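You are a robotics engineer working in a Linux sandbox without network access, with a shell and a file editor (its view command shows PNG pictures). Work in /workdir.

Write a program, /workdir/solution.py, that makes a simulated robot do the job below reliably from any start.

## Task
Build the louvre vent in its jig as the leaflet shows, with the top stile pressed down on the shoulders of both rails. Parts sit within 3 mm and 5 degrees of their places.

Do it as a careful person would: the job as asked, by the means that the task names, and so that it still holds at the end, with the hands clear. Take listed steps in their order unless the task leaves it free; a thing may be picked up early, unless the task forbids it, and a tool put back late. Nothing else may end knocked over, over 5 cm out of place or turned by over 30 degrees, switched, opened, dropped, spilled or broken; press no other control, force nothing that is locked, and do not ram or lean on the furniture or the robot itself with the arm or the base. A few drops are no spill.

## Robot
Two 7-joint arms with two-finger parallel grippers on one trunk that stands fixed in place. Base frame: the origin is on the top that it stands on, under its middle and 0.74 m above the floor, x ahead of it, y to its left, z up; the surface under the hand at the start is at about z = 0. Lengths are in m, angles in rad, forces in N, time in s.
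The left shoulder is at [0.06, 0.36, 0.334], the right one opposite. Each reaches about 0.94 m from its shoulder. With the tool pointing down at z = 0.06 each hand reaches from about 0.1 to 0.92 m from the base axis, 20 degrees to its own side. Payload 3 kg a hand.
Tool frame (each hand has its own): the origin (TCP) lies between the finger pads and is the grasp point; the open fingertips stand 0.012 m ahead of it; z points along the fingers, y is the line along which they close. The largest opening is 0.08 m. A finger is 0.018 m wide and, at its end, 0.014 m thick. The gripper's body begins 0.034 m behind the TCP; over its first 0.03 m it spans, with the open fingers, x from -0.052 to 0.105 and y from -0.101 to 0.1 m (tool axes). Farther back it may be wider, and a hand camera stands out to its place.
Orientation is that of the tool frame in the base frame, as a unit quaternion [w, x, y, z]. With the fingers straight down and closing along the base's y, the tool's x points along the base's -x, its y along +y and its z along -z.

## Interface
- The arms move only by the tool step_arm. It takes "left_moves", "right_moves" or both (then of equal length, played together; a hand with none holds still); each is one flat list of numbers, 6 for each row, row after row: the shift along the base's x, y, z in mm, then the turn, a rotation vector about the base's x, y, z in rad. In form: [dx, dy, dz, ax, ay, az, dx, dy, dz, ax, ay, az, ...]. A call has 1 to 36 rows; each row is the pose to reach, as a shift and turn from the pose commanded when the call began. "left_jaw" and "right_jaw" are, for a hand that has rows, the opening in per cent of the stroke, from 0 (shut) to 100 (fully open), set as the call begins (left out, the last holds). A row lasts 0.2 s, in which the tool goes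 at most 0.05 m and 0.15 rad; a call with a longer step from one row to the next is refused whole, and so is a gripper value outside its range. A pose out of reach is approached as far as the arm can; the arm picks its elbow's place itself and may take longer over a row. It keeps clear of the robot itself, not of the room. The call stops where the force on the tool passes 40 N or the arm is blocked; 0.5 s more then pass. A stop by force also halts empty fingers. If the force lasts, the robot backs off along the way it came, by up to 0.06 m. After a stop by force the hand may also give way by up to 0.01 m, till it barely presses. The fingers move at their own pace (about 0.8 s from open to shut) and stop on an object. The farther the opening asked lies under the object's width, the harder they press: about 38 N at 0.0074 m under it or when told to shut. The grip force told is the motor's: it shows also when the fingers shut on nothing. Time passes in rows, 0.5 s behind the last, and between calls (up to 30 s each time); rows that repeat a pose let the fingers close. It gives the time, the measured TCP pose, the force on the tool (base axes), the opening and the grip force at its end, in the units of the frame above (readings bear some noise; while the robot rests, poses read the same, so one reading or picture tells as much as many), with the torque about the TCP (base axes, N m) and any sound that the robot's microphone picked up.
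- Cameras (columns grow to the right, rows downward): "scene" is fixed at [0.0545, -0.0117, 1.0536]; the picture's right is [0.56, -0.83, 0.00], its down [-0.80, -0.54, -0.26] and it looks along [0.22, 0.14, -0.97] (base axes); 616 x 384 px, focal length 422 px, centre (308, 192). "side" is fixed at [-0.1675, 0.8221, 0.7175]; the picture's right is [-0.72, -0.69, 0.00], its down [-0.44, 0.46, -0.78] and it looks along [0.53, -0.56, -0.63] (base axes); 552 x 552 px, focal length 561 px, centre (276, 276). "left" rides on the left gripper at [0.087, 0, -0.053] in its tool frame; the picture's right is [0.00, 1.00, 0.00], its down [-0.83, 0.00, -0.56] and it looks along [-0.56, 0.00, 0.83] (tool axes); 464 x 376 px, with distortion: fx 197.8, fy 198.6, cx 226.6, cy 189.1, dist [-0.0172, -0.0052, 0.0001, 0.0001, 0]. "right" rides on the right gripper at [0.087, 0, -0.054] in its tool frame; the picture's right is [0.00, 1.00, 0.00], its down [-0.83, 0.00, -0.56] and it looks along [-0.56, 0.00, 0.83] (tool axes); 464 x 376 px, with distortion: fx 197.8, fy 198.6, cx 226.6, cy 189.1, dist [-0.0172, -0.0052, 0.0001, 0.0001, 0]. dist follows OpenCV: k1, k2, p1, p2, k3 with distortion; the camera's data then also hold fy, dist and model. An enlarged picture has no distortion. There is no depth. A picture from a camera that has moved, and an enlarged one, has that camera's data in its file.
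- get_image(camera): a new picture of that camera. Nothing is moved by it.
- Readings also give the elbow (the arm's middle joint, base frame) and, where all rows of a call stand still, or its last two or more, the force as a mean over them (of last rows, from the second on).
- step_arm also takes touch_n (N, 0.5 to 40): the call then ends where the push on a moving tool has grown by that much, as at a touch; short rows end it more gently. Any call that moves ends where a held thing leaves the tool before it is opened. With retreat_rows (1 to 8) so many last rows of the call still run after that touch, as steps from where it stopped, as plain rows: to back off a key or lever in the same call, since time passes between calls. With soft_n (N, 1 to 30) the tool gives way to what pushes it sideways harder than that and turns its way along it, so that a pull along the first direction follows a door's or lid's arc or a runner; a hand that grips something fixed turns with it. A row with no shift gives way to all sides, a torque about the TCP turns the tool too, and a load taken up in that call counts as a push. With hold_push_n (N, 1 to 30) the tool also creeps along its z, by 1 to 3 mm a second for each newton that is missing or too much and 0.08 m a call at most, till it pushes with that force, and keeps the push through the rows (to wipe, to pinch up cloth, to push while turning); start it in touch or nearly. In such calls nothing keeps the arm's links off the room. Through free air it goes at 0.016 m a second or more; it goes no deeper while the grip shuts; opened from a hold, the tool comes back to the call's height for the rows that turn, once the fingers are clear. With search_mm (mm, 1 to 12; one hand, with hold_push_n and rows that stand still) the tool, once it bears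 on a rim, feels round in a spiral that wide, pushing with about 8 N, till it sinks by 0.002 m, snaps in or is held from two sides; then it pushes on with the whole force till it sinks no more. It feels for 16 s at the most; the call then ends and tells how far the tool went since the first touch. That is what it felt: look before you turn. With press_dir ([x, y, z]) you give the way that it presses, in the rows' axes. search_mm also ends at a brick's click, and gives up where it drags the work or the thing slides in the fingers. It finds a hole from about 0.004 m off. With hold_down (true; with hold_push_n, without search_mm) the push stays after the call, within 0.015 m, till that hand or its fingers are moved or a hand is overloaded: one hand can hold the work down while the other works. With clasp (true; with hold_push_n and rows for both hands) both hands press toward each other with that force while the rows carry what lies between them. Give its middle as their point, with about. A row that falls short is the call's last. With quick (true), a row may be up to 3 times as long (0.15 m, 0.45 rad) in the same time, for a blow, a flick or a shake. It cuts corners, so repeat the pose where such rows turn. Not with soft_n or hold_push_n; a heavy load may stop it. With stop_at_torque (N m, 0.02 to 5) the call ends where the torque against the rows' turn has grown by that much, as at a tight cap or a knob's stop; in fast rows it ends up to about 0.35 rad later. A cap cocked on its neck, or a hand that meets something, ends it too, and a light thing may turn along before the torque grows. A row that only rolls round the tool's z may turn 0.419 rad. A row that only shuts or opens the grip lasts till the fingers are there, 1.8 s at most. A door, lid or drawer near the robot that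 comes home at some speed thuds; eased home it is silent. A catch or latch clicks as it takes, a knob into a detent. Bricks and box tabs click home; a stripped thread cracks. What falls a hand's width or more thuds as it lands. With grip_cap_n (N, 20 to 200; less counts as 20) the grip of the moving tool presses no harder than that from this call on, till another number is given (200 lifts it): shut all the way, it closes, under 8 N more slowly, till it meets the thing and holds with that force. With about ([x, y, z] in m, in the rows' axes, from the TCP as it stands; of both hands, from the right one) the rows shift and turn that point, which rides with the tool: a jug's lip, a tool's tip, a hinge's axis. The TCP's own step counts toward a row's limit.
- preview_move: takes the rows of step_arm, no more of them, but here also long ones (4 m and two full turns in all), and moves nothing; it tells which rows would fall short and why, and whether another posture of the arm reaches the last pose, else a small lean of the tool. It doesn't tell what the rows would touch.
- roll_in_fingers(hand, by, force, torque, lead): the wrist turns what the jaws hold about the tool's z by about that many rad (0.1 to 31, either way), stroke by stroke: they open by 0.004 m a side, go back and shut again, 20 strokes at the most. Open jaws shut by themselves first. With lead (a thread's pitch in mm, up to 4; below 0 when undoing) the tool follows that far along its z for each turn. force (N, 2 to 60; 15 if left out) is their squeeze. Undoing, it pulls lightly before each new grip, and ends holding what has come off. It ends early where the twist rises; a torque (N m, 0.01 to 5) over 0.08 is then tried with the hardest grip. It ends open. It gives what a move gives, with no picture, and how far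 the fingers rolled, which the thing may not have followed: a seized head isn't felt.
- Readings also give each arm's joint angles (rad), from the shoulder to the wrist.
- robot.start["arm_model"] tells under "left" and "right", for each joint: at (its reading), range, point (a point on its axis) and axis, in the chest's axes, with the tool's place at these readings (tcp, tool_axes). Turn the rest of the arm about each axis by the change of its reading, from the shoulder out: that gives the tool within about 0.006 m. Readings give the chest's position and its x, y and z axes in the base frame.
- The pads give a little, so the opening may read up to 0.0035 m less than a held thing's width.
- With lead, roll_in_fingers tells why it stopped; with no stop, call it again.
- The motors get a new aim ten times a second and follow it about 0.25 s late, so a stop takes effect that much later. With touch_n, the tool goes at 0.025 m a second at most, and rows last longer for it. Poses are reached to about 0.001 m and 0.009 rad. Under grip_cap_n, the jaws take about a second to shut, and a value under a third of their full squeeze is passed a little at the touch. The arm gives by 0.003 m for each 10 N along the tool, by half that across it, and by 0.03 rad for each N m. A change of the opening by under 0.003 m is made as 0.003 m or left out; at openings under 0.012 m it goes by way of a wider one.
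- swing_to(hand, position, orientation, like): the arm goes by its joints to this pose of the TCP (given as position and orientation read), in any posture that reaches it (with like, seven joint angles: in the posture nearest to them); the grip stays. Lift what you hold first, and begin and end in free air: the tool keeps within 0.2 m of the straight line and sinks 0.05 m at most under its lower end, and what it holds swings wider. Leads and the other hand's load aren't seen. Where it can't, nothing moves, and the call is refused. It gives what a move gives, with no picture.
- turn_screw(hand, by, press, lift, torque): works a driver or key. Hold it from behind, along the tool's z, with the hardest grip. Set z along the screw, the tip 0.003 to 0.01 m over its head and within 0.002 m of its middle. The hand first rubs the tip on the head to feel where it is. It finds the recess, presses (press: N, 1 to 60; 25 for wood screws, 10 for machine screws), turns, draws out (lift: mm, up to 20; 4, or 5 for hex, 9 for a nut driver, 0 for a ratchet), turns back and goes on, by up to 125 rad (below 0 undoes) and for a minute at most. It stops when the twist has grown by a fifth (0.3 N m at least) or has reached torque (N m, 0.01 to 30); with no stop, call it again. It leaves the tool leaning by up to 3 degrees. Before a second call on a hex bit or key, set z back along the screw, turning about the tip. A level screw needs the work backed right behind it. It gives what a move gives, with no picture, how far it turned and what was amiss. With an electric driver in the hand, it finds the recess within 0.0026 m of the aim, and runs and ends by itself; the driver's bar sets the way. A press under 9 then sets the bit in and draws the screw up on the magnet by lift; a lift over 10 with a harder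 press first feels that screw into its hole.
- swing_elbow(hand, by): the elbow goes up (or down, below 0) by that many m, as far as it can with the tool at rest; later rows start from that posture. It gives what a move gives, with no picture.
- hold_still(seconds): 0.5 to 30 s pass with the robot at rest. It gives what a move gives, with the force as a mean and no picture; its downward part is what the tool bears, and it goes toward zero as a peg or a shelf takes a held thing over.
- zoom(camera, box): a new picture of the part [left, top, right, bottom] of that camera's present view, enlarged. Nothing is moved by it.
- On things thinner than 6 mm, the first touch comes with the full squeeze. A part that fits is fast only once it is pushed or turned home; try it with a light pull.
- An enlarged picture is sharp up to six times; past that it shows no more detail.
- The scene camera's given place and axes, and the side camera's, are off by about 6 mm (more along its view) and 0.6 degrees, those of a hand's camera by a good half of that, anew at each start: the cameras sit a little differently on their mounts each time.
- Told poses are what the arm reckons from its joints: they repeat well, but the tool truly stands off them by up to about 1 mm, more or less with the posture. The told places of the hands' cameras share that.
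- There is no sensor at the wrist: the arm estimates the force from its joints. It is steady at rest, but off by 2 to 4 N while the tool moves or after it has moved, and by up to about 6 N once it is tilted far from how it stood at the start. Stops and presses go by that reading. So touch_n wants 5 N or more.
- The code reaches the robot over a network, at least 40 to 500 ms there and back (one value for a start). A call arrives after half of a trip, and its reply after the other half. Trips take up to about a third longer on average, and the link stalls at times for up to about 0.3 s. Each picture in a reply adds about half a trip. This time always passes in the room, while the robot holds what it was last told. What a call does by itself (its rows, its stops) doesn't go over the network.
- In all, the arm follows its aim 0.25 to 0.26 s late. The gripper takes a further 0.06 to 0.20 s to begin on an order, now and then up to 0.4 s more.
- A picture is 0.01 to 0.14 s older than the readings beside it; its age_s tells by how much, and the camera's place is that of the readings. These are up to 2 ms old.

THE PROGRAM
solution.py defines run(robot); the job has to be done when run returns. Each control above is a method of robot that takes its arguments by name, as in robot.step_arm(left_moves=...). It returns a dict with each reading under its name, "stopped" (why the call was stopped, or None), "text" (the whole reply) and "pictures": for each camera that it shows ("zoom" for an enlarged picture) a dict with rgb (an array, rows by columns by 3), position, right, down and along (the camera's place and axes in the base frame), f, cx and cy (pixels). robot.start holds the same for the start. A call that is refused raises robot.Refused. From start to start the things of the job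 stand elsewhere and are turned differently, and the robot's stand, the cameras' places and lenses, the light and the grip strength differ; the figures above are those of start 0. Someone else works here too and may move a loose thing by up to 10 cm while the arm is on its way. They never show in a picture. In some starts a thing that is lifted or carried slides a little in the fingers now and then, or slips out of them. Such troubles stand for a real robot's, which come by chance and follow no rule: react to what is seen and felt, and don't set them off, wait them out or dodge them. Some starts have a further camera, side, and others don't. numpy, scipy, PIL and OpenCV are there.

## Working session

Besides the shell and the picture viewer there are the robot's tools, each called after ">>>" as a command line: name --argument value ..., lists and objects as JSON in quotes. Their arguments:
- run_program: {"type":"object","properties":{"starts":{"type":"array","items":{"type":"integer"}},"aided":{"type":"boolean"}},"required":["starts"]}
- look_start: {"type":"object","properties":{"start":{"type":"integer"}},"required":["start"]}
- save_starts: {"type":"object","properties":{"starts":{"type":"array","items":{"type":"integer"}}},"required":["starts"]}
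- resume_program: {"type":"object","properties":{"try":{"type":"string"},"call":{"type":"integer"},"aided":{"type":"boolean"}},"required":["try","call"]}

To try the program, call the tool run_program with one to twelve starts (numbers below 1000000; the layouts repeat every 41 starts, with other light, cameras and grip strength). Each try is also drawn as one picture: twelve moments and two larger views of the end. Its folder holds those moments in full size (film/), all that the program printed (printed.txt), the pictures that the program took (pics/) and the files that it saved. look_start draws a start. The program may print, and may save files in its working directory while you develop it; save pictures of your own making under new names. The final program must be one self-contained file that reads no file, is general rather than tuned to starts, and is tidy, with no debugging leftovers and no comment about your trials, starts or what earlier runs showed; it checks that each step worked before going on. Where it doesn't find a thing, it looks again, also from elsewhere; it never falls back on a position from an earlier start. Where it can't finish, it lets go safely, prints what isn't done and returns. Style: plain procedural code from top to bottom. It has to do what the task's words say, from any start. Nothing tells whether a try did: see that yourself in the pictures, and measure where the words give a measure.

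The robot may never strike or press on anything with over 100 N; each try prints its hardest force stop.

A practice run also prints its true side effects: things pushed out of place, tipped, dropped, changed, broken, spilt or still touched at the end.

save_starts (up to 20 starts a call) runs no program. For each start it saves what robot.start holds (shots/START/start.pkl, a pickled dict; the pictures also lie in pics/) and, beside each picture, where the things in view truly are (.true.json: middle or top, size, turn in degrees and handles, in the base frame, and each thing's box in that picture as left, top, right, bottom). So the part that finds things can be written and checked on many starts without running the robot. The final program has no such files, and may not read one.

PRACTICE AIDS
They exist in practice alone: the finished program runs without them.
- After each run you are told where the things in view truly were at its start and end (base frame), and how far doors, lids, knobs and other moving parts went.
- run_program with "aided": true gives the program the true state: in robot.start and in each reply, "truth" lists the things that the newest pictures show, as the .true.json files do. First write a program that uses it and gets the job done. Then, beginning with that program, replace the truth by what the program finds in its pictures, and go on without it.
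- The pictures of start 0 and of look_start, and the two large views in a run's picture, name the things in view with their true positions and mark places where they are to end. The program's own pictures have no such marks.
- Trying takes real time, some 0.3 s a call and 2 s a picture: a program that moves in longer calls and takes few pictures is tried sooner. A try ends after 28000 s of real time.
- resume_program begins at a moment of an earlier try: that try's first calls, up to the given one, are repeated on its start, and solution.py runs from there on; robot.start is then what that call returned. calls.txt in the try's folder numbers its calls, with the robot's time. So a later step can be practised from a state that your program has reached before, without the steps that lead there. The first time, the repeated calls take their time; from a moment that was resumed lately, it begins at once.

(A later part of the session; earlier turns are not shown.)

>>> run_program --starts '[43,45,59,60,61,62,64,65,66,67,69,70]' --aided true

```text
start 43: the program ran to its end; ended at 882 s after 372 calls; force stops 0; side effects: none; picture: runs/025_start43/film.png
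truly, at the start (base frame, m): slotted stile middle [0.435, 0.079, 0.012], turned -95.0 degrees; slotted stile middle [0.52, 0.0, 0.012], turned -91.0 degrees; vent rail middle [0.281, 0.352, 0.017], turned 166.0 degrees; vent rail middle [0.478, 0.346, 0.017], turned -20.0 degrees; louvre slat middle [0.368, -0.146, 0.085], turned 0.0 degrees; louvre slat middle [0.368, -0.198, 0.085], turned 0.0 degrees; louvre slat middle [0.368, -0.254, 0.085], turned 0.0 degrees; louvre slat middle [0.452, -0.15, 0.085], turned 0.0 degrees; louvre slat middle [0.452, -0.198, 0.085], turned 0.0 degrees; louvre slat middle [0.452, -0.25, 0.085], turned 0.0 degrees; leaflet middle [0.662, 0.196, 0.133], turned -90.0 degrees
truly, at the end (base frame, m): slotted stile middle [0.335, 0.099, 0.024], turned -90.0 degrees; slotted stile middle [0.335, 0.1, 0.158], turned -90.0 degrees; vent rail middle [0.335, -0.012, 0.091], turned -90.0 degrees; vent rail middle [0.335, 0.211, 0.091], turned 90.0 degrees; louvre slat middle [0.335, 0.175, 0.091], turned -45.0 degrees; louvre slat middle [0.335, 0.115, 0.091], turned -45.0 degrees; louvre slat middle [0.335, 0.055, 0.091], turned -45.0 degrees; louvre slat middle [0.335, 0.145, 0.091], turned -45.0 degrees; louvre slat middle [0.335, 0.085, 0.091], turned -45.0 degrees; louvre slat middle [0.335, 0.025, 0.091], turned -45.0 degrees
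331 the slat slipped out of the left hand
882 The vent is built.
882 cpu 171 s real 1662 s calls 372

start 45: the program ran to its end; ended at 749 s after 358 calls; force stops 0; side effects: none; picture: runs/025_start45/film.png
truly, at the start (base frame, m): slotted stile middle [0.366, 0.019, 0.012], turned -93.0 degrees; slotted stile middle [0.471, 0.059, 0.012], turned -92.0 degrees; vent rail middle [0.521, 0.211, 0.017], turned 171.0 degrees; vent rail middle [0.434, 0.313, 0.017], turned -26.0 degrees; louvre slat middle [0.318, -0.196, 0.085], turned 0.0 degrees; louvre slat middle [0.318, -0.248, 0.085], turned 0.0 degrees; louvre slat middle [0.318, -0.304, 0.085], turned 0.0 degrees; louvre slat middle [0.402, -0.2, 0.085], turned 0.0 degrees; louvre slat middle [0.402, -0.248, 0.085], turned 0.0 degrees; louvre slat middle [0.402, -0.3, 0.085], turned 0.0 degrees; leaflet middle [0.623, -0.07, 0.133], turned -92.0 degrees
truly, at the end (base frame, m): slotted stile middle [0.285, 0.05, 0.024], turned -90.0 degrees; slotted stile middle [0.285, 0.05, 0.158], turned -90.0 degrees; vent rail middle [0.285, 0.162, 0.091], turned 90.0 degrees; vent rail middle [0.285, -0.062, 0.091], turned 90.0 degrees; louvre slat middle [0.285, 0.125, 0.091], turned 135.0 degrees; louvre slat middle [0.285, 0.065, 0.091], turned -45.0 degrees; louvre slat middle [0.285, 0.005, 0.091], turned -45.0 degrees; louvre slat middle [0.285, 0.095, 0.091], turned -45.0 degrees; louvre slat middle [0.285, 0.035, 0.091], turned -45.0 degrees; louvre slat middle [0.285, -0.025, 0.091], turned -45.0 degrees
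748 The vent is built.
748 cpu 175 s real 1525 s calls 358

start 59: the program ran to its end; ended at 1443 s after 651 calls; force stops 1, the hardest at 50 N; side effects: none; picture: runs/025_start59/film.png
truly, at the start (base frame, m): slotted stile middle [0.374, -0.036, 0.012], turned -98.0 degrees; slotted stile middle [0.495, -0.015, 0.012], turned -86.0 degrees; vent rail middle [0.489, 0.273, 0.017], turned -174.0 degrees; vent rail middle [0.208, 0.233, 0.017], turned 9.0 degrees; louvre slat middle [0.318, -0.246, 0.085], turned 0.0 degrees; louvre slat middle [0.318, -0.298, 0.085], turned 0.0 degrees; louvre slat middle [0.318, -0.354, 0.085], turned 0.0 degrees; louvre slat middle [0.402, -0.25, 0.085], turned 0.0 degrees; louvre slat middle [0.402, -0.298, 0.085], turned 0.0 degrees; louvre slat middle [0.402, -0.35, 0.085], turned 0.0 degrees; leaflet middle [0.634, 0.0, 0.133], turned -90.0 degrees
truly, at the end (base frame, m): slotted stile middle [0.285, 0.0, 0.024], turned -90.0 degrees; slotted stile middle [0.285, 0.0, 0.158], turned 90.0 degrees; vent rail middle [0.285, 0.112, 0.091], turned -90.0 degrees; vent rail middle [0.285, -0.112, 0.091], turned 90.0 degrees; louvre slat middle [0.285, 0.075, 0.091], turned -45.0 degrees; louvre slat middle [0.285, 0.015, 0.091], turned -45.0 degrees; louvre slat middle [0.285, -0.045, 0.091], turned -45.0 degrees; louvre slat middle [0.285, 0.045, 0.091], turned 135.0 degrees; louvre slat middle [0.285, -0.015, 0.091], turned -45.0 degrees; louvre slat middle [0.285, -0.075, 0.091], turned -45.0 degrees
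272 it found no way there; nothing moved
405 the right hand did not get hold of the stile
543 the right arm was stopped on its way: stopped (right hand): the arm was blocked; the commanded pose is now the measured one
561 the left arm was stopped on its way: stopped (left hand): the force on the tool passed its limit at 50 N (the readings are from after the stop); the commanded pose is now the measured one
744 the slat slipped out of the left hand
1285 the stile slipped out of the right hand
1443 The vent is built.
1443 cpu 316 s real 2324 s calls 651

start 60: the program ran to its end; ended at 797 s after 374 calls; force stops 0; side effects: none; picture: runs/025_start60/film.png
truly, at the start (base frame, m): slotted stile middle [0.368, 0.03, 0.012], turned -91.0 degrees; slotted stile middle [0.444, 0.047, 0.012], turned -88.0 degrees; vent rail middle [0.232, 0.257, 0.017], turned 168.0 degrees; vent rail middle [0.403, 0.259, 0.017], turned 139.0 degrees; louvre slat middle [0.318, -0.196, 0.085], turned 0.0 degrees; louvre slat middle [0.318, -0.248, 0.085], turned 0.0 degrees; louvre slat middle [0.318, -0.304, 0.085], turned 0.0 degrees; louvre slat middle [0.402, -0.2, 0.085], turned 0.0 degrees; louvre slat middle [0.402, -0.248, 0.085], turned 0.0 degrees; louvre slat middle [0.402, -0.3, 0.085], turned 0.0 degrees; leaflet middle [0.613, 0.061, 0.133], turned -92.0 degrees
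truly, at the end (base frame, m): slotted stile middle [0.285, 0.05, 0.024], turned -90.0 degrees; slotted stile middle [0.285, 0.05, 0.158], turned -90.0 degrees; vent rail middle [0.285, -0.062, 0.091], turned -90.0 degrees; vent rail middle [0.285, 0.162, 0.091], turned 90.0 degrees; louvre slat middle [0.285, 0.125, 0.091], turned 135.0 degrees; louvre slat middle [0.285, 0.065, 0.091], turned -45.0 degrees; louvre slat middle [0.285, 0.005, 0.091], turned -45.0 degrees; louvre slat middle [0.285, 0.095, 0.091], turned -45.0 degrees; louvre slat middle [0.285, 0.035, 0.091], turned -45.0 degrees; louvre slat middle [0.285, -0.025, 0.091], turned -45.0 degrees
797 The vent is built.
797 cpu 217 s real 1626 s calls 374

start 61: the program ran to its end; ended at 757 s after 380 calls; force stops 0; side effects: none; picture: runs/025_start61/film.png
truly, at the start (base frame, m): slotted stile middle [0.416, 0.021, 0.012], turned -77.0 degrees; slotted stile middle [0.525, 0.025, 0.012], turned 100.0 degrees; vent rail middle [0.282, 0.276, 0.017], turned 22.0 degrees; vent rail middle [0.452, 0.141, 0.017], turned 25.0 degrees; louvre slat middle [0.368, -0.246, 0.085], turned 0.0 degrees; louvre slat middle [0.368, -0.298, 0.085], turned 0.0 degrees; louvre slat middle [0.368, -0.354, 0.085], turned 0.0 degrees; louvre slat middle [0.452, -0.25, 0.085], turned 0.0 degrees; louvre slat middle [0.452, -0.298, 0.085], turned 0.0 degrees; louvre slat middle [0.452, -0.35, 0.085], turned 0.0 degrees; leaflet middle [0.684, 0.0, 0.133], turned -90.0 degrees
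truly, at the end (base frame, m): slotted stile middle [0.335, 0.0, 0.024], turned -90.0 degrees; slotted stile middle [0.335, 0.0, 0.158], turned 90.0 degrees; vent rail middle [0.335, -0.112, 0.091], turned 90.0 degrees; vent rail middle [0.335, 0.112, 0.091], turned 90.0 degrees; louvre slat middle [0.335, 0.075, 0.091], turned -45.0 degrees; louvre slat middle [0.335, 0.015, 0.091], turned -45.0 degrees; louvre slat middle [0.335, -0.045, 0.091], turned -45.0 degrees; louvre slat middle [0.335, 0.045, 0.091], turned -45.0 degrees; louvre slat middle [0.335, -0.015, 0.091], turned -45.0 degrees; louvre slat middle [0.335, -0.075, 0.091], turned -45.0 degrees
519 the rail is not where it was
757 The vent is built.
757 cpu 185 s real 1487 s calls 380

start 62: the program ran to its end; ended at 881 s after 414 calls; force stops 0; side effects: none; picture: runs/025_start62/film.png
truly, at the start (base frame, m): slotted stile middle [0.382, -0.003, 0.012], turned -83.0 degrees; slotted stile middle [0.477, -0.06, 0.012], turned 95.0 degrees; vent rail middle [0.476, 0.27, 0.017], turned -135.0 degrees; vent rail middle [0.202, 0.377, 0.017], turned 180.0 degrees; louvre slat middle [0.318, -0.196, 0.085], turned 0.0 degrees; louvre slat middle [0.318, -0.248, 0.085], turned 0.0 degrees; louvre slat middle [0.318, -0.304, 0.085], turned 0.0 degrees; louvre slat middle [0.402, -0.2, 0.085], turned 0.0 degrees; louvre slat middle [0.402, -0.248, 0.085], turned 0.0 degrees; louvre slat middle [0.402, -0.3, 0.085], turned 0.0 degrees; leaflet middle [0.634, 0.05, 0.133], turned -90.0 degrees
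truly, at the end (base frame, m): slotted stile middle [0.285, 0.05, 0.024], turned -90.0 degrees; slotted stile middle [0.286, 0.051, 0.158], turned 90.0 degrees; vent rail middle [0.285, 0.163, 0.091], turned -90.0 degrees; vent rail middle [0.286, -0.061, 0.091], turned 90.0 degrees; louvre slat middle [0.285, 0.125, 0.091], turned 135.0 degrees; louvre slat middle [0.285, 0.065, 0.091], turned -45.0 degrees; louvre slat middle [0.285, 0.005, 0.091], turned -45.0 degrees; louvre slat middle [0.285, 0.095, 0.091], turned -45.0 degrees; louvre slat middle [0.286, 0.035, 0.091], turned -45.0 degrees; louvre slat middle [0.285, -0.025, 0.091], turned -45.0 degrees
881 The vent is built.
881 cpu 246 s real 1654 s calls 414

start 64: the program ran to its end; ended at 847 s after 381 calls; force stops 0; side effects: none; picture: runs/025_start64/film.png
truly, at the start (base frame, m): slotted stile middle [0.416, 0.141, 0.012], turned -86.0 degrees; slotted stile middle [0.531, 0.022, 0.012], turned -94.0 degrees; vent rail middle [0.539, 0.29, 0.017], turned 28.0 degrees; vent rail middle [0.242, 0.338, 0.017], turned 84.0 degrees; louvre slat middle [0.368, -0.146, 0.085], turned 0.0 degrees; louvre slat middle [0.368, -0.198, 0.085], turned 0.0 degrees; louvre slat middle [0.368, -0.254, 0.085], turned 0.0 degrees; louvre slat middle [0.452, -0.15, 0.085], turned 0.0 degrees; louvre slat middle [0.452, -0.198, 0.085], turned 0.0 degrees; louvre slat middle [0.452, -0.25, 0.085], turned 0.0 degrees; leaflet middle [0.684, 0.1, 0.133], turned -90.0 degrees
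truly, at the end (base frame, m): slotted stile middle [0.335, 0.1, 0.024], turned -90.0 degrees; slotted stile middle [0.335, 0.1, 0.158], turned -90.0 degrees; vent rail middle [0.335, 0.212, 0.091], turned 90.0 degrees; vent rail middle [0.335, -0.012, 0.091], turned -90.0 degrees; louvre slat middle [0.335, 0.175, 0.091], turned -45.0 degrees; louvre slat middle [0.335, 0.115, 0.091], turned 135.0 degrees; louvre slat middle [0.335, 0.055, 0.091], turned -45.0 degrees; louvre slat middle [0.335, 0.145, 0.091], turned 135.0 degrees; louvre slat middle [0.335, 0.085, 0.091], turned -45.0 degrees; louvre slat middle [0.335, 0.025, 0.091], turned -45.0 degrees
261 the slat slipped out of the right hand
846 The vent is built.
846 cpu 191 s real 1641 s calls 381

start 65: the program ran to its end; ended at 824 s after 384 calls; force stops 0; side effects: none; picture: runs/025_start65/film.png
truly, at the start (base frame, m): slotted stile middle [0.378, 0.155, 0.012], turned -80.0 degrees; slotted stile middle [0.462, 0.082, 0.012], turned -94.0 degrees; vent rail middle [0.437, 0.408, 0.017], turned -5.0 degrees; vent rail middle [0.493, 0.307, 0.017], turned 4.0 degrees; louvre slat middle [0.318, -0.146, 0.085], turned 0.0 degrees; louvre slat middle [0.318, -0.198, 0.085], turned 0.0 degrees; louvre slat middle [0.318, -0.254, 0.085], turned 0.0 degrees; louvre slat middle [0.402, -0.15, 0.085], turned 0.0 degrees; louvre slat middle [0.402, -0.198, 0.085], turned 0.0 degrees; louvre slat middle [0.402, -0.25, 0.085], turned 0.0 degrees; leaflet middle [0.634, 0.1, 0.133], turned -90.0 degrees
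truly, at the end (base frame, m): slotted stile middle [0.285, 0.1, 0.024], turned -90.0 degrees; slotted stile middle [0.285, 0.1, 0.158], turned 90.0 degrees; vent rail middle [0.285, -0.012, 0.091], turned 90.0 degrees; vent rail middle [0.285, 0.213, 0.091], turned -90.0 degrees; louvre slat middle [0.285, 0.175, 0.091], turned 135.0 degrees; louvre slat middle [0.285, 0.115, 0.091], turned 135.0 degrees; louvre slat middle [0.285, 0.055, 0.091], turned -45.0 degrees; louvre slat middle [0.285, 0.145, 0.091], turned -45.0 degrees; louvre slat middle [0.285, 0.085, 0.091], turned -45.0 degrees; louvre slat middle [0.285, 0.026, 0.091], turned -45.0 degrees
480 the rail is not where it was
824 The vent is built.
824 cpu 191 s real 1610 s calls 384

start 66: the program ran to its end; ended at 843 s after 420 calls; force stops 0; side effects: none; picture: runs/025_start66/film.png
truly, at the start (base frame, m): slotted stile middle [0.367, -0.008, 0.012], turned -88.0 degrees; slotted stile middle [0.463, -0.011, 0.012], turned -92.0 degrees; vent rail middle [0.504, 0.228, 0.017], turned 94.0 degrees; vent rail middle [0.481, 0.421, 0.017], turned 180.0 degrees; louvre slat middle [0.318, -0.196, 0.085], turned 0.0 degrees; louvre slat middle [0.318, -0.248, 0.085], turned 0.0 degrees; louvre slat middle [0.318, -0.304, 0.085], turned 0.0 degrees; louvre slat middle [0.402, -0.2, 0.085], turned 0.0 degrees; louvre slat middle [0.402, -0.248, 0.085], turned 0.0 degrees; louvre slat middle [0.402, -0.3, 0.085], turned 0.0 degrees; leaflet middle [0.606, -0.052, 0.133], turned -90.0 degrees
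truly, at the end (base frame, m): slotted stile middle [0.285, 0.05, 0.024], turned -90.0 degrees; slotted stile middle [0.285, 0.05, 0.158], turned -90.0 degrees; vent rail middle [0.285, -0.062, 0.091], turned 90.0 degrees; vent rail middle [0.285, 0.162, 0.091], turned 90.0 degrees; louvre slat middle [0.286, 0.125, 0.091], turned -45.0 degrees; louvre slat middle [0.286, 0.064, 0.091], turned -45.0 degrees; louvre slat middle [0.286, 0.004, 0.091], turned -45.0 degrees; louvre slat middle [0.286, 0.094, 0.091], turned 135.0 degrees; louvre slat middle [0.286, 0.034, 0.091], turned -45.0 degrees; louvre slat middle [0.286, -0.026, 0.091], turned -45.0 degrees
257 the slat slipped out of the right hand
509 the rail slipped out of the left hand
843 The vent is built.
843 cpu 205 s real 1638 s calls 420

start 67: the program ran to its end; ended at 830 s after 403 calls; force stops 1, the hardest at 72 N; side effects: none; picture: runs/025_start67/film.png
truly, at the start (base frame, m): slotted stile middle [0.366, -0.024, 0.012], turned -83.0 degrees; slotted stile middle [0.436, -0.071, 0.012], turned -89.0 degrees; vent rail middle [0.449, 0.247, 0.017], turned 144.0 degrees; vent rail middle [0.286, 0.379, 0.017], turned -7.0 degrees; louvre slat middle [0.318, -0.246, 0.085], turned 0.0 degrees; louvre slat middle [0.318, -0.298, 0.085], turned 0.0 degrees; louvre slat middle [0.318, -0.354, 0.085], turned 0.0 degrees; louvre slat middle [0.402, -0.25, 0.085], turned 0.0 degrees; louvre slat middle [0.402, -0.298, 0.085], turned 0.0 degrees; louvre slat middle [0.402, -0.35, 0.085], turned 0.0 degrees; leaflet middle [0.628, 0.11, 0.133], turned -90.0 degrees
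truly, at the end (base frame, m): slotted stile middle [0.285, 0.0, 0.024], turned -90.0 degrees; slotted stile middle [0.285, 0.0, 0.158], turned -90.0 degrees; vent rail middle [0.285, -0.112, 0.091], turned -90.0 degrees; vent rail middle [0.285, 0.112, 0.091], turned 90.0 degrees; louvre slat middle [0.285, 0.075, 0.091], turned -45.0 degrees; louvre slat middle [0.285, 0.015, 0.091], turned -45.0 degrees; louvre slat middle [0.285, -0.045, 0.091], turned -45.0 degrees; louvre slat middle [0.285, 0.045, 0.091], turned -45.0 degrees; louvre slat middle [0.285, -0.015, 0.091], turned -45.0 degrees; louvre slat middle [0.285, -0.075, 0.091], turned -45.0 degrees
418 the slat slipped out of the left hand
650 the rail slipped out of the left hand
830 The vent is built.
830 cpu 198 s real 1591 s calls 403

start 69: the program ran to its end; ended at 736 s after 382 calls; force stops 0; side effects: none; picture: runs/025_start69/film.png
truly, at the start (base frame, m): slotted stile middle [0.425, 0.049, 0.012], turned -90.0 degrees; slotted stile middle [0.503, -0.02, 0.012], turned -89.0 degrees; vent rail middle [0.368, 0.294, 0.018], turned 66.0 degrees; vent rail middle [0.305, 0.45, 0.017], turned 151.0 degrees; louvre slat middle [0.368, -0.146, 0.085], turned 0.0 degrees; louvre slat middle [0.368, -0.198, 0.085], turned 0.0 degrees; louvre slat middle [0.368, -0.254, 0.085], turned 0.0 degrees; louvre slat middle [0.452, -0.15, 0.085], turned 0.0 degrees; louvre slat middle [0.452, -0.198, 0.085], turned 0.0 degrees; louvre slat middle [0.452, -0.25, 0.085], turned 0.0 degrees; leaflet middle [0.644, 0.202, 0.133], turned -89.0 degrees
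truly, at the end (base frame, m): slotted stile middle [0.335, 0.1, 0.024], turned -90.0 degrees; slotted stile middle [0.335, 0.1, 0.158], turned -90.0 degrees; vent rail middle [0.335, -0.012, 0.091], turned -90.0 degrees; vent rail middle [0.335, 0.212, 0.091], turned -90.0 degrees; louvre slat middle [0.335, 0.175, 0.091], turned -45.0 degrees; louvre slat middle [0.335, 0.115, 0.091], turned -45.0 degrees; louvre slat middle [0.335, 0.055, 0.091], turned -45.0 degrees; louvre slat middle [0.335, 0.145, 0.091], turned -45.0 degrees; louvre slat middle [0.335, 0.085, 0.091], turned -45.0 degrees; louvre slat middle [0.335, 0.025, 0.091], turned -45.0 degrees
310 the slat slipped out of the left hand
587 the rail has slid in the left hand
736 The vent is built.
736 cpu 178 s real 1510 s calls 382

start 70: the program ran to its end; ended at 828 s after 418 calls; force stops 0; side effects: none; picture: runs/025_start70/film.png
truly, at the start (base frame, m): slotted stile middle [0.43, 0.038, 0.012], turned -101.0 degrees; slotted stile middle [0.518, 0.033, 0.012], turned -91.0 degrees; vent rail middle [0.29, 0.277, 0.019], turned 114.0 degrees; vent rail middle [0.296, 0.457, 0.017], turned 29.0 degrees; louvre slat middle [0.368, -0.146, 0.085], turned 0.0 degrees; louvre slat middle [0.368, -0.198, 0.085], turned 0.0 degrees; louvre slat middle [0.368, -0.254, 0.085], turned 0.0 degrees; louvre slat middle [0.452, -0.15, 0.085], turned 0.0 degrees; louvre slat middle [0.452, -0.198, 0.085], turned 0.0 degrees; louvre slat middle [0.452, -0.25, 0.085], turned 0.0 degrees; leaflet middle [0.659, 0.146, 0.133], turned -89.0 degrees
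truly, at the end (base frame, m): slotted stile middle [0.335, 0.1, 0.024], turned -90.0 degrees; slotted stile middle [0.335, 0.1, 0.158], turned 90.0 degrees; vent rail middle [0.335, -0.012, 0.091], turned -90.0 degrees; vent rail middle [0.335, 0.212, 0.091], turned -90.0 degrees; louvre slat middle [0.335, 0.175, 0.091], turned -45.0 degrees; louvre slat middle [0.335, 0.115, 0.091], turned -45.0 degrees; louvre slat middle [0.335, 0.055, 0.091], turned -45.0 degrees; louvre slat middle [0.335, 0.145, 0.091], turned 135.0 degrees; louvre slat middle [0.335, 0.085, 0.091], turned -45.0 degrees; louvre slat middle [0.335, 0.025, 0.091], turned -45.0 degrees
828 The vent is built.
828 cpu 214 s real 1754 s calls 418
```

```bash
cd /workdir; ls; ls runs | tail -30; wc -l src/*.py; grep STOP runs/025_start67/log.txt
```

```text
build.sh
dev
pics
runs
shots
solution.py
src
src_v17
src_v22
start0
view
021_start16
021_start22
021_start27
021_start8
022_start42
022_start43
022_start44
022_start45
022_start47
022_start48
022_start51
022_start52
022_start55
022_start56
022_start58
022_start68
023_start52
024_start51
025_start43
025_start45
025_start59
025_start60
025_start61
025_start62
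025_start64
025_start65
025_start66
025_start67
025_start69
025_start70
  152 src/a_geom.py
  106 src/b_kit.py
  133 src/c_arm.py
  327 src/d_plan.py
  139 src/e_fit.py
  113 src/f_find.py
  126 src/g_act.py
  251 src/h_know.py
  274 src/i_job.py
 1621 total
 231.2   STOP stopped in row 6 (right hand): the force on the tool passed its limit at 72 N (the readings are from after the stop); the commanded pose is now the measured one gaps 0.08 0.034
 418.3   STOP stopped in row 6 (left hand): the held thing left the tool; the commanded pose is now the measured one gaps 0.0 0.0408
 650.1   STOP stopped in row 7 (left hand): the held thing left the tool; the commanded pose is now the measured one gaps 0.0 0.0476
```

```bash
cd /workdir; cat src/a_geom.py src/b_kit.py src/c_arm.py
```

```text
"""Builds the louvre vent in its jig: bottom stile, six slats, two rails, top stile.

The hand cameras find each thing by its colour and measure it by laying a model on its edges.
Every grip and way is planned against boxes that stand for the things and the robot.
"""
import itertools

import cv2
import numpy as np
from scipy.ndimage import minimum_filter
from scipy.optimize import least_squares
from scipy.spatial.transform import Rotation

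MM = 0.001
DEG = np.pi / 180
X, Y, Z = np.eye(3)


class Record:
    """A bundle of named values."""

    def __init__(self, **fields):
        self.__dict__.update(fields)


class Setback(Exception):
    """A step did not work out."""


# ---------------------------------------------------------------- poses (4 x 4 matrices, singly or in arrays)

def pose(position=(0, 0, 0), axes=np.eye(3)):
    T = np.zeros(np.broadcast_shapes(np.shape(position)[:-1], np.shape(axes)[:-2]) + (4, 4))
    T[..., :3, :3], T[..., :3, 3], T[..., 3, 3] = axes, position, 1
    return T


def rotation(vector):
    return Rotation.from_rotvec(np.reshape(vector, (-1, 3))).as_matrix().reshape(np.shape(vector)[:-1] + (3, 3))


def shift(x=0.0, y=0.0, z=0.0):
    return pose(np.stack(np.broadcast_arrays(x, y, z), -1))


def turn(axis, angle):
    return pose(axes=rotation(np.multiply.outer(angle, axis)))


def flat(x, y, z, yaw):
    return shift(x, y, z) @ turn(Z, yaw)


def inv(T):
    return np.linalg.inv(T)


def apply(T, points):
    return np.asarray(points, float) @ T[..., :3, :3].swapaxes(-1, -2) + (T[:3, 3] if T.ndim == 2 else T[..., None, :3, 3])


def difference(A, B):
    """Shift and rotation vector, in base axes, that lead from pose A to pose B."""
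    way = B[..., :3, 3] - A[..., :3, 3]
    twist = Rotation.from_matrix((B[..., :3, :3] @ A[..., :3, :3].swapaxes(-1, -2)).reshape(-1, 3, 3)).as_rotvec()
    return np.concatenate([way, twist.reshape(way.shape)], -1)


def moved(T, six):
    """Pose T shifted, and turned about its own origin, in base axes."""
    return pose(T[..., :3, 3] + six[..., :3], rotation(six[..., 3:]) @ T[..., :3, :3])


def raised(T, height):
    return shift(z=height) @ T


def length(v):
    return np.linalg.norm(v, axis=-1)


def unit(v):
    return v / length(v)[..., None]


def dot(a, b):
    return np.sum(a * b, axis=-1)


def axes_along(z, near_y):
    """Axes with this z, and y as near as can be to the given direction."""
    x = unit(np.cross(near_y, z))
    return np.stack([x, np.cross(unit(z), x), unit(z)], -1)


# ---------------------------------------------------------------- boxes: poses with half sizes and a rounding in the last row

FAR = 0.03


def box(T, half, rounding=0.0):
    return np.vstack([T[:3], np.r_[half, rounding]])


def block(x, y, z, rounding=0.0):
    limits = np.array([x, y, z])
    return box(pose(limits.mean(1)), np.ptp(limits, axis=1) / 2, rounding)


def rod(start, end, radius):
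    way = np.subtract(end, start)
    return box(pose(start + way / 2, axes_along(way, np.array([0.36, 0.48, 0.8]))), (0, 0, length(way) / 2), radius)


def carried(T, boxes):
    """The boxes in the base frame when their own frame is at T."""
    result = T[..., None, :, :3] @ boxes[..., :3, :]
    result[..., :3, 3] += T[..., None, :3, 3]
    result[..., 3, :] = boxes[..., 3, :]
    return result


def clearance(bodies, obstacles):
    """The least distance between two sets of boxes, up to FAR; below 0 where they overlap."""
    A, B = np.broadcast_arrays(bodies[..., :, None, :, :], obstacles[..., None, :, :, :])
    offset = np.einsum("...i,...ij->...j", A[..., :3, 3] - B[..., :3, 3], B[..., :3, :3])
    size = (length(bodies[..., 3, :3]) + bodies[..., 3, 3])[..., None] + B[..., 3, 3]
    near = length(np.maximum(np.abs(offset) - B[..., 3, :3], 0)) - size < FAR
    A, B, offset = A[near], B[near], offset[near]
    edges = A[:, :3, :3].swapaxes(1, 2) @ B[:, :3, :3]
    on_a = offset
    for _ in range(3):
        on_b = np.clip(on_a, -B[:, 3, :3], B[:, 3, :3])
        on_a = offset + np.einsum("ni,nij->nj", np.clip(dot(edges, (on_b - offset)[:, None]), -A[:, 3, :3], A[:, 3, :3]), edges)
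    crossed = np.cross(edges[:, :, None], np.eye(3)).reshape(-1, 9, 3)
    axes = unit(np.concatenate([np.broadcast_to(np.eye(3), edges.shape), edges, crossed, (on_a - on_b)[:, None]], 1) + 1e-9)
    apart = np.abs(axes @ offset[..., None]) - np.abs(axes) @ B[:, 3, :3, None] - np.abs(axes @ edges.swapaxes(1, 2)) @ A[:, 3, :3, None]
    gaps = np.full(near.shape, FAR)
    gaps[near] = apart.max((1, 2)) - A[:, 3, 3] - B[:, 3, 3]
    return gaps.min((-1, -2), initial=FAR)


def hidden(points, eye, boxes):
    """Which points have a box between them and the eye."""
    result = np.zeros(len(points), bool)
    for cover in boxes:
        start, half = (points - cover[:3, 3]) @ cover[:3, :3], cover[3, :3] + cover[3, 3]
        way = (eye - points) @ cover[:3, :3] + 1e-12
        one, other = (-half - start) / way, (half - start) / way
        near, far = np.minimum(one, other).max(1), np.maximum(one, other).min(1)
        result |= (near < far) & (far > 0.004) & (near < 1)
    return result


# ---------------------------------------------------------------- the kit, measured in mm

CORNERS = np.array([[1, 1], [-1, 1], [-1, -1], [1, -1]])
SIDES = np.array([[0, 1, 0], [-1, 0, 0], [0, -1, 0], [1, 0, 0]])


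def ring(z, half_x, half_y):
    return np.c_[CORNERS * [half_x, half_y], np.full(4, z)] * MM


def solid_edges(sections):
    """Edges (start, end, normals of both faces) of a stack of rectangles (z, half x, half y)."""
    rings = [ring(*section) for section in sections]
    faces = [[-Z] * 4]
    for low, high in zip(rings, rings[1:]):
        faces.append([unit(np.cross(low[(k + 1) % 4] - low[k], high[k] - low[k])) for k in range(4)])
    faces.append([Z] * 4)
    edges = []
    for i, k in itertools.product(range(len(rings)), range(4)):
        edges.append([rings[i][k], rings[i][(k + 1) % 4], faces[i][k], faces[i + 1][k]])
        if i:
            edges.append([rings[i - 1][k], rings[i][k], faces[i][k - 1], faces[i][k]])
    return np.array(edges)


def hole_edges(mouth, half_x, half_y):
    """Rim and throat of a chamfered hole that opens along the z of the pose 'mouth'."""
    rim, throat = ring(0, half_x + 2, half_y + 2), ring(-2, half_x, half_y)
    edges = []
    for k in range(4):
        slope = unit(Z - SIDES[k])
        edges.append([rim[k], rim[(k + 1) % 4], Z, slope])
        edges.append([throat[k], throat[(k + 1) % 4], slope, -SIDES[k]])
    edges = np.array(edges) @ mouth[:3, :3].T
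    edges[:, :2] += mouth[:3, 3]
    return edges


def grips(closing, approach, width, face, depths, offsets, tilts):
    """Rows of (tool pose in the part's frame, width, cost) for fingers that reach 'depth' past a face of the part."""
    found = []
    for side, flip, depth, offset, tilt in itertools.product((1, -1), (1, -1), depths, offsets, tilts):
        tip = 12 * np.cos(tilt * DEG) + 9 * np.sin(abs(tilt) * DEG)
        position = np.cross(closing, approach) * offset - side * approach * (face - depth + tip)
        cost = abs(tilt) / 40 + abs(offset) / 80 + 0.4 * (max(depths) - depth) / max(depths)
        found.append((pose(position * MM, axes_along(side * approach, flip * closing)) @ turn(Y, tilt * DEG), width * MM, cost))
    return found


def shape(name, colour, solids, holes=(), holds=()):
    """A model of convex solids, with holes (mouth, half x, half y) in the first of them, and the grips that hold it."""
    groups = [solid_edges(sections) for sections in solids] + [hole_edges(*hole) for hole in holes]
    counts = [len(group) for group in groups]
    boxes = []
    for sections in solids:
        z, half_x, half_y = np.array(sections).T * MM
        boxes.append(box(shift(z=(z[0] + z[-1]) / 2), (half_x.max(), half_y.max(), (z[-1] - z[0]) / 2)))
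    model = Record(name=name, colour=colour, edges=np.concatenate(groups), boxes=np.array(boxes),
                   owner=np.repeat(list(range(len(solids))) + [0] * len(holes), counts),
                   hollow=np.repeat(np.arange(len(groups)) >= len(solids), counts))
    model.half = np.abs(model.edges[:, 0]).max(0)
    model.rest = turn(Y, np.pi / 2) if model.half.argmax() == 2 else np.eye(4)
    model.grips, model.widths, model.grip_costs = [np.array([hold[k] for hold in holds]) for k in range(3)]
    return model


def mirrored(sections):
    return [(-z, half_x, half_y) for z, half_x, half_y in sections[::-1]]


TILTS = (0, -15, 15, -30, 30, -45, 45)
SLOTS = [flat((k - 2.5) * 30 * MM, 0, 12 * MM, 45 * DEG) for k in range(6)]
MORTISES = [shift(side * 112 * MM, 0, 12 * MM) for side in (-1, 1)]
RACK_SLOTS = [shift(x * MM, y * MM, 33 * MM) for x in (-42.3, 42.3) for y in (-52.3, 0, 52.3)]
STILE_HOLES = [(slot, 14.1, 3.1) for slot in SLOTS] + [(mortise, 10.1, 6.1) for mortise in MORTISES]
TENON = [(55, 10, 6), (75.8, 10, 6), (79, 7.7, 3.7)]
SLAT_END = [(76.5, 14, 3), (79, 12.3, 1.25)]

STILE = shape("stile", "wood", [[(-12, 130, 17), (12, 130, 17)]],
              STILE_HOLES + [(turn(Y, np.pi) @ mouth @ turn(Z, -2 * np.arctan2(mouth[1, 0], mouth[0, 0])), a, b) for mouth, a, b in STILE_HOLES],
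              grips(Y, Z, 34, 12, (10, 18), (0, -30, 30, -70, 70, -110, 110), TILTS[:5])
              + grips(Z, Y, 24, 17, (22,), (0, -60, 60, -90, 90), TILTS[:5]))
RAIL = shape("rail", "wood", [[(-55, 18, 17), (55, 18, 17)], TENON, mirrored(TENON)], (),
             grips(Y, Z, 12, 79, (22,), (0,), TILTS) + grips(X, Z, 20, 79, (20,), (-5, 5), TILTS)
             + grips(X, Y, 36, 17, (18, 28), (0, -20, 20, -40, 40), TILTS)
             + grips(Y, X, 34, 18, (18, 28), (0, -20, 20, -40, 40), TILTS))
SLAT = shape("slat", "slat", [mirrored(SLAT_END) + SLAT_END], (),
             grips(Y, Z, 6, 79, (20,), (0, -4, 4), TILTS)
             + grips(X, Z, 28, 79, (20,), (0,), TILTS[:3])
             + grips(X, Y, 28, 3, (5.2, 12), (0, -25, 25, -45, 45, -65, 65), TILTS[:3])
             + grips(Y, X, 6, 14, (22,), (0, -25, 25, -45, 45, -65, 65), TILTS))
JIG = shape("jig", "green", [[(0, 155, 35), (23.7, 155, 35)]], [(shift(z=23.7 * MM), 130.5, 17.5)])
RACK = shape("slat rack", "green", [[(0, 70.5, 70.5), (33, 70.5, 70.5)]])
STAND = shape("rail stand", "green", [[(0, 28, 65), (30, 28, 65)]], [(shift(0, y * MM, 30 * MM), 10.2, 6.3) for y in (-40, 40)])
LEAFLET = shape("leaflet", "paper", [[(-2, 148.5, 210), (0, 148.5, 210)]])
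LEAFLET.rest = shift(z=8 * MM) @ turn(Y, -60 * DEG) @ shift(148.5 * MM)
LEAFLET.boxes = np.array([block((-0.158, 0.152), (-0.216, 0.216), (-0.17, 0.002))])
JIG.boxes = np.array([JIG.boxes[0], block((-0.176, 0.176), (-0.011, 0.011), (0, 0.005))])
RACK.boxes = np.array([RACK.boxes[0], block((-0.011, 0.011), (-0.092, 0.092), (0, 0.005))])
STAND.boxes = np.array([STAND.boxes[0], block((-0.011, 0.011), (-0.086, 0.086), (0, 0.005))])

HALF_TURNS = np.array([np.eye(4), turn(Z, np.pi), turn(X, np.pi), turn(Y, np.pi)])
STILE.symmetries, RAIL.symmetries, SLAT.symmetries = HALF_TURNS[:2], HALF_TURNS, HALF_TURNS
KIT = {JIG: 1, RACK: 1, STAND: 1, SLAT: 6, LEAFLET: 1, STILE: 2, RAIL: 2}


# ---------------------------------------------------------------- the robot's shape and kinematics

MOUNT = pose((0.087, 0, -0.0535), axes_along(np.array([-0.562, 0, 0.827]), -X))
GRIPPER = np.array([block((-0.009, 0.009), (0, 0.014), (-0.006, 0.012)), block((-0.009, 0.009), (-0.014, 0), (-0.006, 0.012)),
                    block((-0.0105, 0.0105), (0.002, 0.021), (-0.034, -0.012)), block((-0.0105, 0.0105), (-0.021, -0.002), (-0.034, -0.012)),
                    block((-0.022, 0.022), (-0.101, 0.101), (-0.1, -0.036), 0.006),
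                    block((-0.052, 0), (-0.02, 0.02), (-0.1, -0.04), 0.006),
                    block((0, 0.115), (-0.022, 0.022), (-0.1, -0.037), 0.006)])
TABLE = block((-1, 2), (-2, 2), (-1, 0))[None]
CAMERA_POST = np.array([rod((0, 0, 0), (0, 0, 0.045), 0.052), block((-0.13, 0.07), (-0.03, 0.03), (0.08, 0.125)), rod((-0.005, 0, 0.1), (-0.2, 0, 1), 0.028)])
OUT_OF_BOUNDS = np.array([block((-1, -0.38), (-2, 2), (0, 2)), block((1, 2), (-2, 2), (0, 2)), block((-1, 2), (0.92, 2), (0, 2)),
                          block((-1, 2), (-2, -0.92), (0, 2)), block((-1, 2), (-2, -0.62), (0, 0.3))])
PARK = np.array([0.85, -1.21, -0.87, 2.11, -0.44, 1.98, -1.39])
MIDWAY = np.array([0, -0.6, 0, 2.15, 0, 1.8, -2.05])


def read_arm(start, name):
    """The arm's joint axes and links, in the posture of its model."""
    model, chest = start["arm_model"][name], np.array(start["chest position"])
    axes, points = unit(np.array(model["axis"])), np.array(model["point"]) + chest
    twists = np.zeros((7, 4, 4))
    twists[:, :3, :3], twists[:, :3, 3] = np.cross(np.eye(3), axes[:, None]), np.cross(points, axes)
    tool = pose(model["tcp"] + chest, Rotation.from_matrix(np.array(model["tool_axes"]).T).as_matrix())
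    shoulder, _, upper, elbow, wrist, _, flange = points
    forearm = unit(axes[4] * dot(axes[4], wrist - elbow))
    bulge = axes[5] * np.sign(axes[5] @ np.cross(forearm, Z) * shoulder[1])
    links = [(2, shoulder - 0.07 * axes[1], shoulder + 0.07 * axes[1], 0.065), (3, shoulder, upper, 0.07),
             (4, elbow - 0.055 * axes[3], elbow + 0.055 * axes[3], 0.07), (5, wrist - 0.38 * forearm, wrist, 0.065),
             (5, wrist - 0.2 * forearm + 0.05 * bulge, wrist + 0.075 * bulge, 0.055),
             (6, wrist, flange, 0.06), (7, *apply(tool, [(0, 0, -0.24), (0, 0, -0.13)]), 0.055),
             (7, *apply(tool, [(0, -0.06, -0.125), (0, 0.06, -0.125)]), 0.04)]
    foot = shoulder * [1, 1, 0]
    return Record(name=name, at=np.array(model["at"]), range=np.array(model["range"]), axes=axes, points=points, twists=twists, tool=tool,
                  link_numbers=[link[0] for link in links], links=np.array([rod(*link[1:]) for link in links]),
                  base=np.array([rod(foot, shoulder, 0.08), box(pose(foot + [-0.07, 0, 0]), (0.09, 0.11, 0.07))]),
                  keep_out=rod(foot, shoulder, 0.095), lens=start["pictures"][name], white=None,
                  correction=np.eye(4), parked_correction=np.eye(4), load=None, grip=None, width=0.0, trail=[])


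def joint_motion(arm, k, reading):
    """How joint k moves what lies beyond it."""
    angle, twist = (reading - arm.at[k])[..., None, None], arm.twists[k]
    return np.eye(4) + np.sin(angle) * twist + (1 - np.cos(angle)) * (twist @ twist)


def link_motions(arm, joints):
    """How the base and the seven links have moved."""
    motions = [np.broadcast_to(np.eye(4), joints.shape[:-1] + (4, 4))]
    for k in range(7):
        motions.append(motions[-1] @ joint_motion(arm, k, joints[..., k]))
    return np.stack(motions, -3)


def tool_at(arm, joints):
    return link_motions(arm, joints)[..., 7, :, :] @ arm.tool


def link_boxes(arm, joints):
    return carried(link_motions(arm, joints)[..., arm.link_numbers, :, :], arm.links[:, None])[..., 0, :, :]


def gripper_boxes(tool, opening):
    boxes = np.tile(GRIPPER, np.shape(opening) + (1, 1, 1))
    boxes[..., :4, 1, 3] += np.multiply.outer(opening, [0.5, -0.5, 0.5, -0.5])
    return carried(tool, boxes)


def angle_about(axis, a, b):
    """The turn about the axis that brings vector a toward vector b."""
    return np.arctan2(dot(axis, np.cross(a, b)), dot(a, b) - dot(axis, a) * dot(axis, b))


def angle_for_product(axis, a, b, product, sign):
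    """The turn of vector a about the axis after which its scalar product with b has this value."""
    fixed = dot(axis, a) * dot(axis, b)
    cosine = (product - fixed) / np.hypot(dot(a, b) - fixed, dot(axis, np.cross(a, b)))
    return angle_about(axis, a, b) + sign * np.arccos(np.where(np.abs(cosine) <= 1, cosine, np.nan))


def postures(arm, goals):
    """All joint solutions (goals, postures, 7) for evenly spread angles of the last joint; NaN where there is none."""
    axes, (low, high) = arm.axes, arm.range.T
    shoulder, elbow, wrist = arm.points[[0, 3, 4]]
    last, wrist_side, shoulder_side = np.array(list(itertools.product(np.linspace(low[6] + 0.1, high[6] - 0.1, 48), (1, -1), (1, -1)))).T

    def reading(k, change):
        return (arm.at[k] + change - low[k]) % (2 * np.pi) + low[k]

    def turned(k, value):
        return joint_motion(arm, k, value)[..., :3, :3]

    def times(matrix, vector):
        return (matrix @ vector[..., None])[..., 0]

    link6 = (goals @ inv(arm.tool))[:, None] @ joint_motion(arm, 6, 2 * arm.at[6] - last)
    span = link6[..., :3, :3] @ wrist + link6[..., :3, 3] - shoulder
    forearm, upper = wrist - elbow, shoulder - elbow
    q4 = reading(3, angle_for_product(axes[3], forearm, upper, (forearm @ forearm + upper @ upper - dot(span, span)) / 2, -1))
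    span4 = forearm - times(turned(3, q4).swapaxes(-1, -2), upper)
    span6 = times(link6[..., :3, :3].swapaxes(-1, -2), span)
    q6 = reading(5, angle_for_product(axes[5], span6, axes[4], span4 @ axes[4], wrist_side))
    q5 = reading(4, angle_about(axes[4], times(turned(5, q6), span6), span4))
    link3 = link6[..., :3, :3] @ (turned(3, q4) @ turned(4, q5) @ turned(5, q6)).swapaxes(-1, -2)
    q2 = reading(1, angle_for_product(axes[1], axes[2], axes[0], link3 @ axes[2] @ axes[0], shoulder_side))
    q1 = reading(0, angle_about(axes[0], turned(1, q2) @ axes[2], link3 @ axes[2]))
    q3 = reading(2, angle_about(axes[2], axes[1], (turned(0, q1) @ turned(1, q2)).swapaxes(-1, -2) @ link3 @ axes[1]))
    return np.stack([q1, q2, q3, q4, q5, q6, np.broadcast_to(last, q1.shape)], -1)


def follow(arm, joints, goals):
    """The joints after the tool has gone straight to the goals with the least motion; NaN where it cannot."""
    valid = np.isfinite(joints).all(-1)
    joints = np.where(valid[..., None], joints, arm.at)
    for _ in range(6):
        motions = link_motions(arm, joints)
        tool = motions[..., 7, :, :] @ arm.tool
        axes = dot(motions[..., :7, :3, :3], arm.axes[:, None])
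        points = dot(motions[..., :7, :3, :3], arm.points[:, None]) + motions[..., :7, :3, 3]
        effect = np.concatenate([np.cross(axes, tool[..., None, :3, 3] - points), axes], -1)
        error = difference(tool, goals)
        step = effect @ np.linalg.solve(effect.swapaxes(-1, -2) @ effect + 1e-5 * np.eye(6), error[..., None])
        joints = joints + np.clip(step[..., 0], -0.3, 0.3)
    return np.where((valid & (length(error) < MM))[..., None], joints, np.nan)


def strain(arm, joints):
    """A cost that grows as the joints near their ends or leave the plain posture; infinite where they cannot be."""
    low, high = arm.range.T
    spare = np.minimum(joints - low - [0, 0, 0, 0.5, 0, 0, 0], high - joints)
    cost = np.sum(0.012 / np.maximum(spare, 0.01) ** 2, -1) + joints ** 2 @ [0.05, 0, 0.1, 0, 0.1, 0, 0]
    return np.where(spare.min(-1) > 0.07, cost, np.inf)
```

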